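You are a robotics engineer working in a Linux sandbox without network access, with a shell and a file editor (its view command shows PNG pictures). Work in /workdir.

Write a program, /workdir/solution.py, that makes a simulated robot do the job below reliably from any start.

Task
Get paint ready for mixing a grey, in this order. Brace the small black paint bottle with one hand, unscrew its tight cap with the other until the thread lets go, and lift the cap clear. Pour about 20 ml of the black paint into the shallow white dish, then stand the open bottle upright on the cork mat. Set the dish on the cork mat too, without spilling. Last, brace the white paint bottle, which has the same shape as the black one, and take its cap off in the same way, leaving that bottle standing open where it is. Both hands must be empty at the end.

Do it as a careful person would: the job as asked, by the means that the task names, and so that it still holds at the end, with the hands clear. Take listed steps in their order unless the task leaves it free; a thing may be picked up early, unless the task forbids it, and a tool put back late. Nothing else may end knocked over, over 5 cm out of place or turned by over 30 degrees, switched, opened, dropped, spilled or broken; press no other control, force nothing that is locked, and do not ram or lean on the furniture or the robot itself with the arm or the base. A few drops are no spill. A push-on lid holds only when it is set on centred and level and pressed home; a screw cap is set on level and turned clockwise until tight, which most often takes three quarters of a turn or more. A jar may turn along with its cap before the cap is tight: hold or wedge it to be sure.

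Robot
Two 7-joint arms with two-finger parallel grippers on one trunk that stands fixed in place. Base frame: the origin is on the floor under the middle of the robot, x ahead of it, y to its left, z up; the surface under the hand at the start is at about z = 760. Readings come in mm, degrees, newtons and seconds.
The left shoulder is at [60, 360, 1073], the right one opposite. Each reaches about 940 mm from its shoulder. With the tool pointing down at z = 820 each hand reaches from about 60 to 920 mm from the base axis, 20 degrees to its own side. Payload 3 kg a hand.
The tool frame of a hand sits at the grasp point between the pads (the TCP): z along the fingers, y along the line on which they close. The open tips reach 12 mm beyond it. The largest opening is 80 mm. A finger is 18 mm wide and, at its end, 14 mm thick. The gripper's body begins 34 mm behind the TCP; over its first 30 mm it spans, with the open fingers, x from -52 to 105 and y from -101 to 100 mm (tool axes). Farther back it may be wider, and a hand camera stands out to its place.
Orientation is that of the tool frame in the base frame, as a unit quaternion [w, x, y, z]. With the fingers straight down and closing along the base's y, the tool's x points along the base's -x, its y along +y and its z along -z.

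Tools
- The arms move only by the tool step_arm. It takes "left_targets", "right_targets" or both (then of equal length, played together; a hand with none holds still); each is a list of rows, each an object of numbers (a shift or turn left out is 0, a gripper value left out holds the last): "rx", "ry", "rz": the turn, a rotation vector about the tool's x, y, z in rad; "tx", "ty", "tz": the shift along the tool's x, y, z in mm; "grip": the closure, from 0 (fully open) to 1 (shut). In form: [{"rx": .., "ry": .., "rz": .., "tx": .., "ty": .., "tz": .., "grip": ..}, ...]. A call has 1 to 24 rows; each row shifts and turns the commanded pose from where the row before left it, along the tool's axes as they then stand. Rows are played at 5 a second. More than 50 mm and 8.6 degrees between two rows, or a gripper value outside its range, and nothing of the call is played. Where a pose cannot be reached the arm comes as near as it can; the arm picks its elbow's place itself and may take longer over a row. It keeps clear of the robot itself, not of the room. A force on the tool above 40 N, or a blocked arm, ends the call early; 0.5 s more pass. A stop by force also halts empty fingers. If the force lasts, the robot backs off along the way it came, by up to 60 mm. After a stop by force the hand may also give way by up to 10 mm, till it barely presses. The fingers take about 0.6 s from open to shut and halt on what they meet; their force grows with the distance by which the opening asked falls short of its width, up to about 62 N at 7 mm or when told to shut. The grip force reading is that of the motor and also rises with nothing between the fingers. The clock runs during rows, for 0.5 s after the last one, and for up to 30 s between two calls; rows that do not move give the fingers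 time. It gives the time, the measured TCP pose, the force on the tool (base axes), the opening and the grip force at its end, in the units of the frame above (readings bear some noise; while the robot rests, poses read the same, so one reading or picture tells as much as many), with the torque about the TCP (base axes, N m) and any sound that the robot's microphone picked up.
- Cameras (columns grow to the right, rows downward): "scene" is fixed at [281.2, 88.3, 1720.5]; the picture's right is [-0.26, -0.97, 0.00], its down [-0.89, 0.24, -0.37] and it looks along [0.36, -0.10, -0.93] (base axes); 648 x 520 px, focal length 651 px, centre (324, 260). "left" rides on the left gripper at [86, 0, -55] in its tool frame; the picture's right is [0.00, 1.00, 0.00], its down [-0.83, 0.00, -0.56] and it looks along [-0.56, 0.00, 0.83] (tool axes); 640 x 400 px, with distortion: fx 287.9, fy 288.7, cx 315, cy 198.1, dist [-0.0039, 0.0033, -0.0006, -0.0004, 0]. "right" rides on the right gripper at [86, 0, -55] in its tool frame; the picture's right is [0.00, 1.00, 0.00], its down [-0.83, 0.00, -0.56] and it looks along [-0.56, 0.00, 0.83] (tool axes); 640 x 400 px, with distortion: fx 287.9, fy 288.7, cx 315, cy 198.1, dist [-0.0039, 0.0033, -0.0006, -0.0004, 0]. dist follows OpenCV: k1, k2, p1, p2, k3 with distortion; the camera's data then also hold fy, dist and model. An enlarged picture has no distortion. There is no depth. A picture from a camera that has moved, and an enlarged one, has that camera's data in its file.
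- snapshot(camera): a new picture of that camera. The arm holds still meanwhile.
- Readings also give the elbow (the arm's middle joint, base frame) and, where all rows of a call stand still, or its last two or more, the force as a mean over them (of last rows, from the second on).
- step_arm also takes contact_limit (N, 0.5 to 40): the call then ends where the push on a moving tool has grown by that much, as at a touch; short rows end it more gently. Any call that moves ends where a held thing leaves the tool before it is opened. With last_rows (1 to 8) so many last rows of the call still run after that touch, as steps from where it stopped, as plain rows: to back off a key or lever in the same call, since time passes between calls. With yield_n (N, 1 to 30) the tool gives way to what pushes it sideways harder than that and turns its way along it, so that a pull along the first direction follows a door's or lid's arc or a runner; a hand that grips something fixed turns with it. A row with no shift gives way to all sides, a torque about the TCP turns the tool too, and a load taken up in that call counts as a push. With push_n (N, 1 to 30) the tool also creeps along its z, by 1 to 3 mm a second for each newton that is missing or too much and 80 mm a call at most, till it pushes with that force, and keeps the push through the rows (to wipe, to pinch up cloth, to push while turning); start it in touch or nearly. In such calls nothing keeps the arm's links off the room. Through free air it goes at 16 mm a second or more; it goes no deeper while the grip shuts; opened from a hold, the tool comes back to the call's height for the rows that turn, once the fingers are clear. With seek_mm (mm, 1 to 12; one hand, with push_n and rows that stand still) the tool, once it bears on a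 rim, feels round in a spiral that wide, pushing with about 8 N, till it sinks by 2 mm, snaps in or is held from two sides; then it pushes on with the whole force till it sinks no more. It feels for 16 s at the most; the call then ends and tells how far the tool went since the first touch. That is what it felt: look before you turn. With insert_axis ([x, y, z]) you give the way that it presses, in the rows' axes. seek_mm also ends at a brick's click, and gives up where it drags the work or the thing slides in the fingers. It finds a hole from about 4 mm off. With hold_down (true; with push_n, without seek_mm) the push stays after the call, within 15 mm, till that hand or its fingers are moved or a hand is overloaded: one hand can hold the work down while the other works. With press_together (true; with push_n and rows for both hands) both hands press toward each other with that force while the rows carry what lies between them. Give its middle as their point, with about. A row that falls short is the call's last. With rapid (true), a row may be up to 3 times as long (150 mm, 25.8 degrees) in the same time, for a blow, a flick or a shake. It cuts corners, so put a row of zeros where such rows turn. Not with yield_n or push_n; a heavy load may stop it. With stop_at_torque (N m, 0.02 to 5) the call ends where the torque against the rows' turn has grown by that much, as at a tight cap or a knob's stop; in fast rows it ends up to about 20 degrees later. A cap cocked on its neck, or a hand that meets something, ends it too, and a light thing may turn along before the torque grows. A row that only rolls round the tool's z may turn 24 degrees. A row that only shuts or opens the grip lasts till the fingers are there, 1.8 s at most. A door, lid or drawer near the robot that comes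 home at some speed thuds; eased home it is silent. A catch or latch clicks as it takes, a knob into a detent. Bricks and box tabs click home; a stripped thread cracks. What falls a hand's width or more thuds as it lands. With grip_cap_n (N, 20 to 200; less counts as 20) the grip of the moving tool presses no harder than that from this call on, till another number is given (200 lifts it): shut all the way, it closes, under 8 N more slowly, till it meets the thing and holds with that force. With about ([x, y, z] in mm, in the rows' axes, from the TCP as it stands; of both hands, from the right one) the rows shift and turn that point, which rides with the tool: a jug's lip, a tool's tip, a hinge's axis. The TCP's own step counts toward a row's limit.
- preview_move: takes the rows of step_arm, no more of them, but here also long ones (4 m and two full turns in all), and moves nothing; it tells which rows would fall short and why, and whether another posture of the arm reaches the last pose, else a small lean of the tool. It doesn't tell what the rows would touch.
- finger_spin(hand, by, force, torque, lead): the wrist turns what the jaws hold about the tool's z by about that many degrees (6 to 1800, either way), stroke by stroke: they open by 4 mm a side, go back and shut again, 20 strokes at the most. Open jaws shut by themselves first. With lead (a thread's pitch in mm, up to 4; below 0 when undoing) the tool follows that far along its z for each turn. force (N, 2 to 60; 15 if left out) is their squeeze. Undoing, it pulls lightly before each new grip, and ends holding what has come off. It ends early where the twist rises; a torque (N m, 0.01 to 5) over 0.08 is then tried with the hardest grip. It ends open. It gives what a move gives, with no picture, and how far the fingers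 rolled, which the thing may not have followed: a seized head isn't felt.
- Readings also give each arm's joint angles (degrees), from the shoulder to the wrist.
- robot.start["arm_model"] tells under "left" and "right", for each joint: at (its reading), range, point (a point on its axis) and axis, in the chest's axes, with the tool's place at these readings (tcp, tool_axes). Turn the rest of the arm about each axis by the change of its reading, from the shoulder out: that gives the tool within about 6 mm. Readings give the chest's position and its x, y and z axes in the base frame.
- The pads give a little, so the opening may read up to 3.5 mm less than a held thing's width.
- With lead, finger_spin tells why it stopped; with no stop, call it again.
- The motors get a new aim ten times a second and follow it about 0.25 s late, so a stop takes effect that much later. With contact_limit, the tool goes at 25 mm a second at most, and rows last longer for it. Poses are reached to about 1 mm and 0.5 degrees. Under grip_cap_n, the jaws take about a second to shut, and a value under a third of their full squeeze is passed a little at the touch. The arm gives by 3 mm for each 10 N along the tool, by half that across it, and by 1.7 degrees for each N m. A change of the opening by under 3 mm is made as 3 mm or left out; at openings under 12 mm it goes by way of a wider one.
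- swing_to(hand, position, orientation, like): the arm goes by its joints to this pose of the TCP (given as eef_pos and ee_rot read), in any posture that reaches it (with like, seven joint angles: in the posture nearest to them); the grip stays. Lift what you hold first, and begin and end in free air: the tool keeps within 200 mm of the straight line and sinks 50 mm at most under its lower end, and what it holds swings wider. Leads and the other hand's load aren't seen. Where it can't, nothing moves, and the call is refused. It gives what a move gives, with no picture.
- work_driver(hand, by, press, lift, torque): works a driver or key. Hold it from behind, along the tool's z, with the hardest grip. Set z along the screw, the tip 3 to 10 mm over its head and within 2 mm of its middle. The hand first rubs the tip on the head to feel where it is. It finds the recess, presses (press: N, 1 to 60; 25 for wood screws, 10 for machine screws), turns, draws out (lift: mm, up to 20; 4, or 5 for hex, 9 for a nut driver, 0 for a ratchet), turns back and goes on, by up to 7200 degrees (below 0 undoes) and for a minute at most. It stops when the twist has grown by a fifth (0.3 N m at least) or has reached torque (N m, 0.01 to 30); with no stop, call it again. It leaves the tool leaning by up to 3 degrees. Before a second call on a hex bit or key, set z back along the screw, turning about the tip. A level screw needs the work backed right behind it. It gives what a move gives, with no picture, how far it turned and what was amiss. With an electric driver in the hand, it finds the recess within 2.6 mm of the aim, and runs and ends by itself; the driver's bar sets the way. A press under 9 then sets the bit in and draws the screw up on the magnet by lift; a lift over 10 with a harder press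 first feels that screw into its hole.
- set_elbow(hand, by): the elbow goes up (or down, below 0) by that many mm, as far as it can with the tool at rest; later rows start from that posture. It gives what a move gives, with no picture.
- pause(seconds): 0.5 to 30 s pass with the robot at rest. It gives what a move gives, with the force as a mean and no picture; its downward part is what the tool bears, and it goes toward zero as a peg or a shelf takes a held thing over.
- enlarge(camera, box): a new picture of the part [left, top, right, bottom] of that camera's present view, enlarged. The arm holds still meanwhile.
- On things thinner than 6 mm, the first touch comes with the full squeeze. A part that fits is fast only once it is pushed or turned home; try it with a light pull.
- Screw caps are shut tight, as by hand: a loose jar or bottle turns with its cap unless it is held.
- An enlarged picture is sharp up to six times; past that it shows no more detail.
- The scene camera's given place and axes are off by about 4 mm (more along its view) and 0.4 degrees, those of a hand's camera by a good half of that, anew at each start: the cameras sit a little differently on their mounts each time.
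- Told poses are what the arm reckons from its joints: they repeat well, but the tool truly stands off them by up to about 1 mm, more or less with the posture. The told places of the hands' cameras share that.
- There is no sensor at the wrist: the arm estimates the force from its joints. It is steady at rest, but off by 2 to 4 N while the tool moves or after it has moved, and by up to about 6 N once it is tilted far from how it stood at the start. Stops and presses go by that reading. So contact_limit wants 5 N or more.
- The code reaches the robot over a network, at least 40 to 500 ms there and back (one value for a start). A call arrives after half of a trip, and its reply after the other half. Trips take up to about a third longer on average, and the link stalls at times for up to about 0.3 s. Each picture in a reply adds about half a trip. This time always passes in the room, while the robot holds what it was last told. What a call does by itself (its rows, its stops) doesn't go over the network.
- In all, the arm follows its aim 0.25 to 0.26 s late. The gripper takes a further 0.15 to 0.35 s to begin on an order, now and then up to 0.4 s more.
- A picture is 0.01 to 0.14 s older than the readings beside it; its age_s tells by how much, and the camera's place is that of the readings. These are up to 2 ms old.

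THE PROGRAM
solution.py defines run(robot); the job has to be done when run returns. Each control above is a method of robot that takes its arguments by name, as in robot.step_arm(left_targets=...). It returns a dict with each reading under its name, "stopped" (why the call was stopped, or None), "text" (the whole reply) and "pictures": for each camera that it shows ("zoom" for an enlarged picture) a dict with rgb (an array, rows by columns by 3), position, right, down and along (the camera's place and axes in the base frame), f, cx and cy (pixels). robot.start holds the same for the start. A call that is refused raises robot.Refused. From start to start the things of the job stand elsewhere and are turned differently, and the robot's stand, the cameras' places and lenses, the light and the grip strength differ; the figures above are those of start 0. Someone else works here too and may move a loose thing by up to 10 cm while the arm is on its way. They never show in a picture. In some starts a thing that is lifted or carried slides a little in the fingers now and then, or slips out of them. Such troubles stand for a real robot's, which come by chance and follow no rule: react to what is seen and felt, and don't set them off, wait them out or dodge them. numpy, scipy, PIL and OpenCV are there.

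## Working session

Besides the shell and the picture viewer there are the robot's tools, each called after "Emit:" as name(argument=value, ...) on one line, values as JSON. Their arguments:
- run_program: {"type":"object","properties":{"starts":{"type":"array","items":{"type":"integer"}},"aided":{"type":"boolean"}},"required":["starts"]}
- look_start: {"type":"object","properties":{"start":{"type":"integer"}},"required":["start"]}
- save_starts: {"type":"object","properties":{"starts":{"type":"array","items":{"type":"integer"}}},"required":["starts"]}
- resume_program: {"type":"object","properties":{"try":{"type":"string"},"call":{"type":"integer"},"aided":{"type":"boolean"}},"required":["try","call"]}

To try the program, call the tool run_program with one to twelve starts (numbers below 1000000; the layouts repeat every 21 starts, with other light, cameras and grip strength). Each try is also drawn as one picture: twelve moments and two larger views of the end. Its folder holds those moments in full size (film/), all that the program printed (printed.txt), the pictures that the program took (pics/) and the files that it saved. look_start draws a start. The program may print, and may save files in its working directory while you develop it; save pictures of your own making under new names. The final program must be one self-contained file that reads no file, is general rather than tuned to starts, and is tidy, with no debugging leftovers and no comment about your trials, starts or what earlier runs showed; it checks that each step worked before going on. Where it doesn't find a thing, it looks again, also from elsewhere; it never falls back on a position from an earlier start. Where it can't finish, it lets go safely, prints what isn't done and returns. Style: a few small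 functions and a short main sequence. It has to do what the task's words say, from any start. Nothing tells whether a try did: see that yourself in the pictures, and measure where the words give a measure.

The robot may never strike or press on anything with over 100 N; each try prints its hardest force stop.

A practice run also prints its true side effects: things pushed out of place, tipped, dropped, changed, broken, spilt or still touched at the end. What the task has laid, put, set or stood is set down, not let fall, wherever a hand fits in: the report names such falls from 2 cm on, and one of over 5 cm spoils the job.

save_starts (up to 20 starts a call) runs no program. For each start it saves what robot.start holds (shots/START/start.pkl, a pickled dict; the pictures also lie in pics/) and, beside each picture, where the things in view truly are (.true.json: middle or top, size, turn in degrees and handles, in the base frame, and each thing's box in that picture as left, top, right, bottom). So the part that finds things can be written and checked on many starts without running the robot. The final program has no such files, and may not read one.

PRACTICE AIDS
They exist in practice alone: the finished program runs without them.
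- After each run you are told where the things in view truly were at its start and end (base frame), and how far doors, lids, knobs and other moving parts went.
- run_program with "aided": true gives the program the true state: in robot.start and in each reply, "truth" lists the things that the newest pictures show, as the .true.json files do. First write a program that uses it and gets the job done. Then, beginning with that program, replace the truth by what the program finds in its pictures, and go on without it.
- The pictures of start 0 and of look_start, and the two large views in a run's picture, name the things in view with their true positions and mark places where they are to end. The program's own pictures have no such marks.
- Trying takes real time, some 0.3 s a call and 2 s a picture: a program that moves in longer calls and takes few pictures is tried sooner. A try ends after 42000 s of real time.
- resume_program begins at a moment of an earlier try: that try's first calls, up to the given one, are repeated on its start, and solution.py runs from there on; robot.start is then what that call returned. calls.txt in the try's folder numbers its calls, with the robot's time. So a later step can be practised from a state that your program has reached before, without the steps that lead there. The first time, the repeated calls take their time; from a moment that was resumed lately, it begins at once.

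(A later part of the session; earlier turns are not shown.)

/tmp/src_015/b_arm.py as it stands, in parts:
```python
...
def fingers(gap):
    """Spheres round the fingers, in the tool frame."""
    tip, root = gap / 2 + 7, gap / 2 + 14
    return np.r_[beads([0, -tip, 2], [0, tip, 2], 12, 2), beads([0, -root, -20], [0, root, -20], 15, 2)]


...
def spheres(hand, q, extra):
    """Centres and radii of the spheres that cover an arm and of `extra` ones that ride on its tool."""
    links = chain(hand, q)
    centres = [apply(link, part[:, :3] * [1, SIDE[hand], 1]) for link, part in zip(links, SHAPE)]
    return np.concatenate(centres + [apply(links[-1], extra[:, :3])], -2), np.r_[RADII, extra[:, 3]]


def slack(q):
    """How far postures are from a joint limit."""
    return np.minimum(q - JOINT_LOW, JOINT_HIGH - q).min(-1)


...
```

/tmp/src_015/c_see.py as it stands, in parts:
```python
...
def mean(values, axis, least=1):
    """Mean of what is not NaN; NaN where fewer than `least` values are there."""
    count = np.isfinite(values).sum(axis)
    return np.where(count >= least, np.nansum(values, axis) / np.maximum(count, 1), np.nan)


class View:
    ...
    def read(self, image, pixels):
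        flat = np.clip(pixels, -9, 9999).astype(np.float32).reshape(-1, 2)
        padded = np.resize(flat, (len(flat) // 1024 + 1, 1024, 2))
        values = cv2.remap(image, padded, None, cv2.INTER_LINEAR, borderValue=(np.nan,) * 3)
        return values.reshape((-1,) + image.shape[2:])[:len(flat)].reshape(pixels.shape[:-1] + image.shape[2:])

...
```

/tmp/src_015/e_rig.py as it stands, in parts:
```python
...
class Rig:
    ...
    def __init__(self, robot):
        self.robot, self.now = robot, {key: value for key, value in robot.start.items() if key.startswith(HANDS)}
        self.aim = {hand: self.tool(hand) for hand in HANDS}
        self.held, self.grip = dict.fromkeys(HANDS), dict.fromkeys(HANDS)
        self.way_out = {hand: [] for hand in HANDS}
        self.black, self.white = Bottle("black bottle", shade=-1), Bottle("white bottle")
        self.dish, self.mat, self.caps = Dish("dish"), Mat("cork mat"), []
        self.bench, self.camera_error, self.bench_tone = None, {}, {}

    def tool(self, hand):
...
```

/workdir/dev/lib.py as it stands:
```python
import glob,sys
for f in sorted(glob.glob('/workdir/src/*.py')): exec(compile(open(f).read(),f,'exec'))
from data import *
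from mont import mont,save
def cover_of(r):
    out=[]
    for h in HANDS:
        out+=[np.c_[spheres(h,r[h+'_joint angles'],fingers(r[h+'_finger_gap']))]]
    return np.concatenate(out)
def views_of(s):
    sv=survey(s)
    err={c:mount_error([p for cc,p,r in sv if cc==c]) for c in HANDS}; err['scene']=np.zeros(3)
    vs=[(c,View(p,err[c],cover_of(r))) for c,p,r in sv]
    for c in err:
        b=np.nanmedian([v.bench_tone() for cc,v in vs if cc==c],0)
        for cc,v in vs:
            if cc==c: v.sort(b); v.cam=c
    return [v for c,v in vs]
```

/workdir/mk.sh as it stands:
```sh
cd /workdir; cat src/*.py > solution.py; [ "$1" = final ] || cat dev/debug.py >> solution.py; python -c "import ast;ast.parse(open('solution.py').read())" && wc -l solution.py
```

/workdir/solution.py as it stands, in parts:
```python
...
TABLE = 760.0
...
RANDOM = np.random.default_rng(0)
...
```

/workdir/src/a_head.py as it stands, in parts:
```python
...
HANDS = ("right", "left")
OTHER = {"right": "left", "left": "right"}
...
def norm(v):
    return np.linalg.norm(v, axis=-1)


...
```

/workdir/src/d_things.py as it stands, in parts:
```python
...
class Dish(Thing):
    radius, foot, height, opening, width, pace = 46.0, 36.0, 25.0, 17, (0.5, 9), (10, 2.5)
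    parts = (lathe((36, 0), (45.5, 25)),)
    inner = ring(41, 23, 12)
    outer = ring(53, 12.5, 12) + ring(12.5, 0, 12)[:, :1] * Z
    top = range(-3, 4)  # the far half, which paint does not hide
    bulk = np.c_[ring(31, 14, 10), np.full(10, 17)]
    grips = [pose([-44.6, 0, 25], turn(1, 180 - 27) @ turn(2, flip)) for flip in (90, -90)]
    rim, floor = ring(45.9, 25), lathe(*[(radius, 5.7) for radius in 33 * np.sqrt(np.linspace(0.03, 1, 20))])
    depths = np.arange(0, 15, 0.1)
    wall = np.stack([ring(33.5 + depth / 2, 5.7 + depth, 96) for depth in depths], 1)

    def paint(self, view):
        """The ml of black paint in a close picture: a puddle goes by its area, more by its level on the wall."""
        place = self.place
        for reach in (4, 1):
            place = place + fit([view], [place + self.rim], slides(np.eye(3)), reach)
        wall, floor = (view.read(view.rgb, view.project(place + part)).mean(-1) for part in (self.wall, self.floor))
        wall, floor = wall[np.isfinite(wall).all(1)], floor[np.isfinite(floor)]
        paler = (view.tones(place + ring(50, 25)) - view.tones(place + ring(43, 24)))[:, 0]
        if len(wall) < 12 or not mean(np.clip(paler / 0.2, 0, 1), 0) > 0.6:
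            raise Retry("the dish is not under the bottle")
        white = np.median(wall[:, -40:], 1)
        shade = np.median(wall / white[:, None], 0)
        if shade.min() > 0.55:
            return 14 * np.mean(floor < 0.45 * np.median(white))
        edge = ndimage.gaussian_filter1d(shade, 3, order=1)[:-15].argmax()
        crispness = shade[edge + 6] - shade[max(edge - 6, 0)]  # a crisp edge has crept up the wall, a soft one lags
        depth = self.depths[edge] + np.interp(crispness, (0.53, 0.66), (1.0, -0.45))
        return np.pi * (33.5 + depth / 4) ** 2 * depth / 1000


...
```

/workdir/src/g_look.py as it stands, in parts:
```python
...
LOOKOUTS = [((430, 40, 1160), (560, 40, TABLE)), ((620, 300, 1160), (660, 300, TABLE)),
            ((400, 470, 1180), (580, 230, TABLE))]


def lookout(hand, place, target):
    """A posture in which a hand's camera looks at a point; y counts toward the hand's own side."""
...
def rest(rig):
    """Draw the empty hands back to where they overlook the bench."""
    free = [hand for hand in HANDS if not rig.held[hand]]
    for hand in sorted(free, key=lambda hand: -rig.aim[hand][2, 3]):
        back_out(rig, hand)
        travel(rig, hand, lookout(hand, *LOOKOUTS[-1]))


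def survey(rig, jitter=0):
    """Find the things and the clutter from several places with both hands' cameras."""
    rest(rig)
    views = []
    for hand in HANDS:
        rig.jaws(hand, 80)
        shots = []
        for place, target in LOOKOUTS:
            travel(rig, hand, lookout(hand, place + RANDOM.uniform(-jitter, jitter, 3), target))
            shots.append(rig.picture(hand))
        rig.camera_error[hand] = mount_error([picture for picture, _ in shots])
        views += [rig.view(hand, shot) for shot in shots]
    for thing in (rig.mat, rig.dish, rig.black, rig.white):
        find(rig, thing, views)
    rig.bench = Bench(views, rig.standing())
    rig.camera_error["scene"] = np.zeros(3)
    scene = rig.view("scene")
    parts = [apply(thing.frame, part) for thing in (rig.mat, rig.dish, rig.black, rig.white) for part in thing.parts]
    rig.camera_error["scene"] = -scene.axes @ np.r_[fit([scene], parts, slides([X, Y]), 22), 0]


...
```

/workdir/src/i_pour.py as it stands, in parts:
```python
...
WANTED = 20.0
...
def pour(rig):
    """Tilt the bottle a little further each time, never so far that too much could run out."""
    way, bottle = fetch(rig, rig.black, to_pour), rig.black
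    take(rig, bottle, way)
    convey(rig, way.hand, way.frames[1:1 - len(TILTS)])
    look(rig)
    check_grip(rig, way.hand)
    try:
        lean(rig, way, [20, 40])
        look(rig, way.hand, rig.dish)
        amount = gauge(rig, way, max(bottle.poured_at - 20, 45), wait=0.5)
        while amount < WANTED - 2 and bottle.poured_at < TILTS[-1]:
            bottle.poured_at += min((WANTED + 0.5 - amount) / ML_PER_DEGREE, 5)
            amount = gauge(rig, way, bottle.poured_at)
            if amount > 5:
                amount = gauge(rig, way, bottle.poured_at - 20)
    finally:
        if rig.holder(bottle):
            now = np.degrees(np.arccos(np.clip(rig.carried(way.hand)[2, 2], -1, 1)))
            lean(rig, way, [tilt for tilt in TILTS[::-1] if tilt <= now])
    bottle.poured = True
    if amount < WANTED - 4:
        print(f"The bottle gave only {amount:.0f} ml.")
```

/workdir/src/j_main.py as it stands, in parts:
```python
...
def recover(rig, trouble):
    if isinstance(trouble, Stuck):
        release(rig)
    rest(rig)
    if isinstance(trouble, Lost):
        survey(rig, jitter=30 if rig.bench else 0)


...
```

View /tmp/m.png

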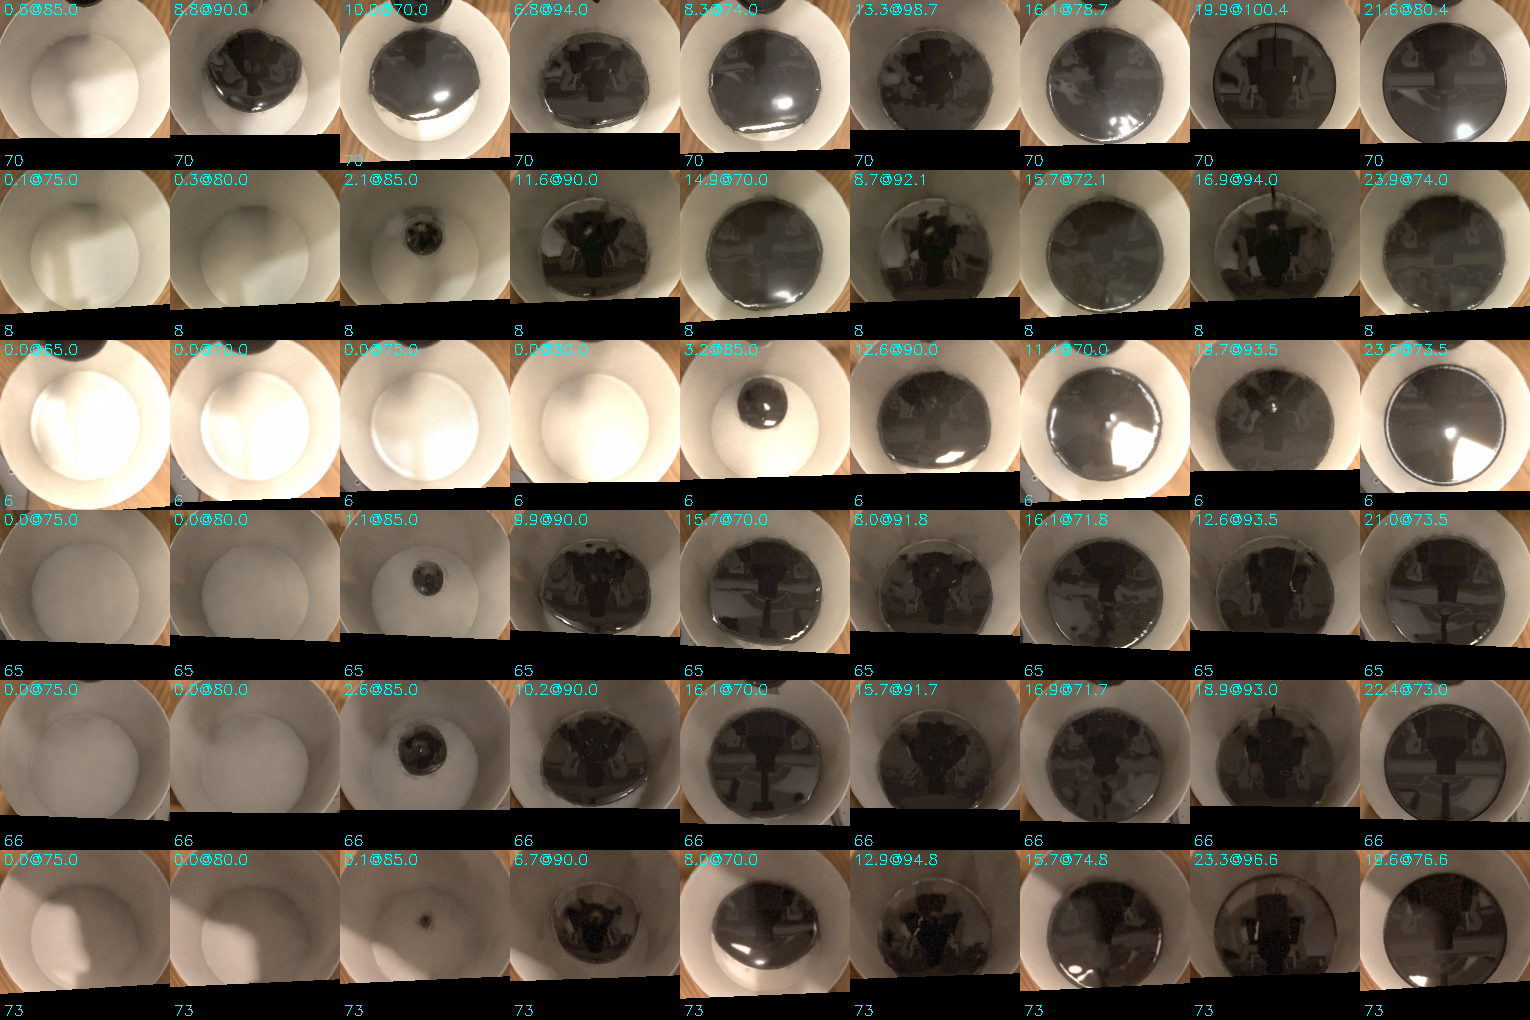

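```bash
cd /workdir; python - <<'E'
def sub(path, old, new, n=1):
    s=open(path).read(); assert s.count(old)==n,(path,old,s.count(old)); open(path,'w').write(s.replace(old,new))
sub('src/d_things.py','''            return 14 * np.mean(floor < 0.45 * np.median(white))
''','''            return self.full_floor * np.mean(floor < 0.45 * np.median(white))
''')
sub('src/d_things.py','''        return np.pi * (33.5 + depth / 4) ** 2 * depth / 1000
''','''        return max(np.pi * (33.5 + depth / 4) ** 2 * depth / 1000, self.full_floor)
''')
sub('src/d_things.py','''    depths = np.arange(0, 15, 0.1)
''','''    full_floor = 14.0  # ml in a puddle that just covers the floor
    depths = np.arange(0, 15, 0.1)
''')
sub('src/i_pour.py','(WANTED + 0.5 - amount)','(WANTED - amount)')
sub('src/i_pour.py','''    if amount < WANTED - 4:
        print(f"The bottle gave only {amount:.0f} ml.")
''','''    print(f"Poured about {amount:.0f} ml." if amount > WANTED - 4 else f"The bottle gave only {amount:.0f} ml.")
''')
sub('src/e_rig.py','''        self.bench, self.camera_error, self.bench_tone = None, {}, {}
''','''        self.bench, self.surveys, self.camera_error, self.bench_tone = None, 0, {}, {}
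''')
sub('src/g_look.py','''def survey(rig, jitter=0):
    """Find the things and the clutter from several places with both hands' cameras."""
    rest(rig)
    views = []
''','''def survey(rig):
    """Find the things and the clutter with both hands' cameras, from other places each time."""
    rest(rig)
    views, jitter = [], min(25 * rig.surveys, 50)
    rig.surveys += 1
''')
sub('src/j_main.py','survey(rig, jitter=30 if rig.bench else 0)','survey(rig)')
E
bash mk.sh final; cd dev; export OMP_NUM_THREADS=1; python - <<'E'
from lib import *
import itertools
rng=np.random.default_rng(1)
for hand in HANDS:
    other=np.c_[spheres(OTHER[hand],lookout(OTHER[hand],*LOOKOUTS[-1]),fingers(80))]
    for place,target in LOOKOUTS:
        bad=0; low=[]; d=[]; sl=[]; top=[]
        for j in list(itertools.product((-50,50),repeat=3))+list(rng.uniform(-50,50,(40,3))):
            try: q=lookout(hand,np.add(place,j),target)
            except ValueError: bad+=1; continue
            c,r=spheres(hand,q,fingers(80)); low.append((c[3:,2]-r[3:]).min()); top.append((c[:,2]+r).max()); d.append((norm(c[:,None]-other[:,:3])-r[:,None]-other[:,3]).min()); sl.append(slack(q))
        print(hand,place,'bad',bad,'low %.0f top %.0f other %.0f slack %.0f'%(min(low),max(top),min(d),min(sl)))
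E
```

```text
1305 solution.py
right (430, 40, 1160) bad 0 low 998 top 1518 other 248 slack 29
right (620, 300, 1160) bad 10 low 996 top 1482 other 440 slack 11
right (400, 470, 1180) bad 0 low 998 top 1524 other 440 slack 17
left (430, 40, 1160) bad 0 low 998 top 1518 other 248 slack 29
left (620, 300, 1160) bad 9 low 996 top 1482 other 440 slack 11
left (400, 470, 1180) bad 0 low 998 top 1524 other 440 slack 17
```

```bash
cd /workdir; python - <<'E'
def sub(path, old, new, n=1):
    s=open(path).read(); assert s.count(old)==n,(path,old,s.count(old)); open(path,'w').write(s.replace(old,new))
sub('src/g_look.py','''    views, jitter = [], min(25 * rig.surveys, 50)
''','''    views, spread = [], min(rig.surveys / 2, 1)
''')
sub('src/g_look.py','''place + RANDOM.uniform(-jitter, jitter, 3), target''','''place + spread * RANDOM.uniform(*LOOKOUT_SHIFTS), target''')
sub('src/g_look.py','''(580, 230, TABLE))]
''','''(580, 230, TABLE))]
LOOKOUT_SHIFTS = (-60, -70, -50), (5, 70, 5)
''')
E
bash mk.sh final; cd dev; export OMP_NUM_THREADS=1; python - <<'E'
from lib import *
import itertools
rng=np.random.default_rng(1)
for hand in HANDS:
    other=np.c_[spheres(OTHER[hand],lookout(OTHER[hand],*LOOKOUTS[-1]),fingers(80))]
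    for place,target in LOOKOUTS:
        bad=0; low=[]; d=[]; sl=[]; top=[]
        for j in list(itertools.product(*zip(*LOOKOUT_SHIFTS)))+list(rng.uniform(*LOOKOUT_SHIFTS,(200,3))):
            try: q=lookout(hand,np.add(place,j),target)
            except ValueError: bad+=1; continue
            c,r=spheres(hand,q,fingers(80)); low.append((c[20:,2]-r[20:]).min()); top.append((c[:,2]+r).max()); d.append((norm(c[:,None]-other[:,:3])-r[:,None]-other[:,3]).min()); sl.append(slack(q))
        print(hand,place,'bad',bad,'low %.0f top %.0f other %.0f slack %.0f'%(min(low),max(top),min(d),min(sl)))
E
cd ..; awk 'length>120 {print FILENAME": "FNR": "length}' solution.py; grep -n "#" solution.py | grep -v -- "-----"; grep -n "open(\|pickle\|truth" solution.py | grep -v is_open; python - <<'E'
import ast,re
src=open('/workdir/solution.py').read(); t=ast.parse(src)
names=[n.name for n in ast.walk(t) if isinstance(n,(ast.FunctionDef,ast.ClassDef))]+[x.id for n in ast.walk(t) if isinstance(n,(ast.Assign,ast.For)) for tt in (n.targets if isinstance(n,ast.Assign) else [n.target]) for x in ast.walk(tt) if isinstance(x,ast.Name)]
print('once:',sorted({n for n in names if len(re.findall(r'\b'+n+r'\b',src))<2}))
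E
```

```text
1306 solution.py
right (430, 40, 1160) bad 0 low 1013 top 1504 other 231 slack 24
right (620, 300, 1160) bad 0 low 999 top 1475 other 440 slack 31
right (400, 470, 1180) bad 0 low 1029 top 1513 other 440 slack 14
left (430, 40, 1160) bad 0 low 1013 top 1504 other 231 slack 24
left (620, 300, 1160) bad 0 low 999 top 1475 other 440 slack 31
left (400, 470, 1180) bad 0 low 1029 top 1513 other 440 slack 14
18:ROUNDS = 30  # steps and attempts at them, all told
424:    top = range(-3, 4)  # the far half, which paint does not hide
428:    full_floor = 14.0  # ml in a puddle that just covers the floor
447:        crispness = shade[edge + 6] - shade[max(edge - 6, 0)]  # a crisp edge has crept up the wall, a soft one lags
1213:ML_PER_DEGREE = 2.6  # the most that a degree of tilt can pour from a bottle of this size
once: []
```

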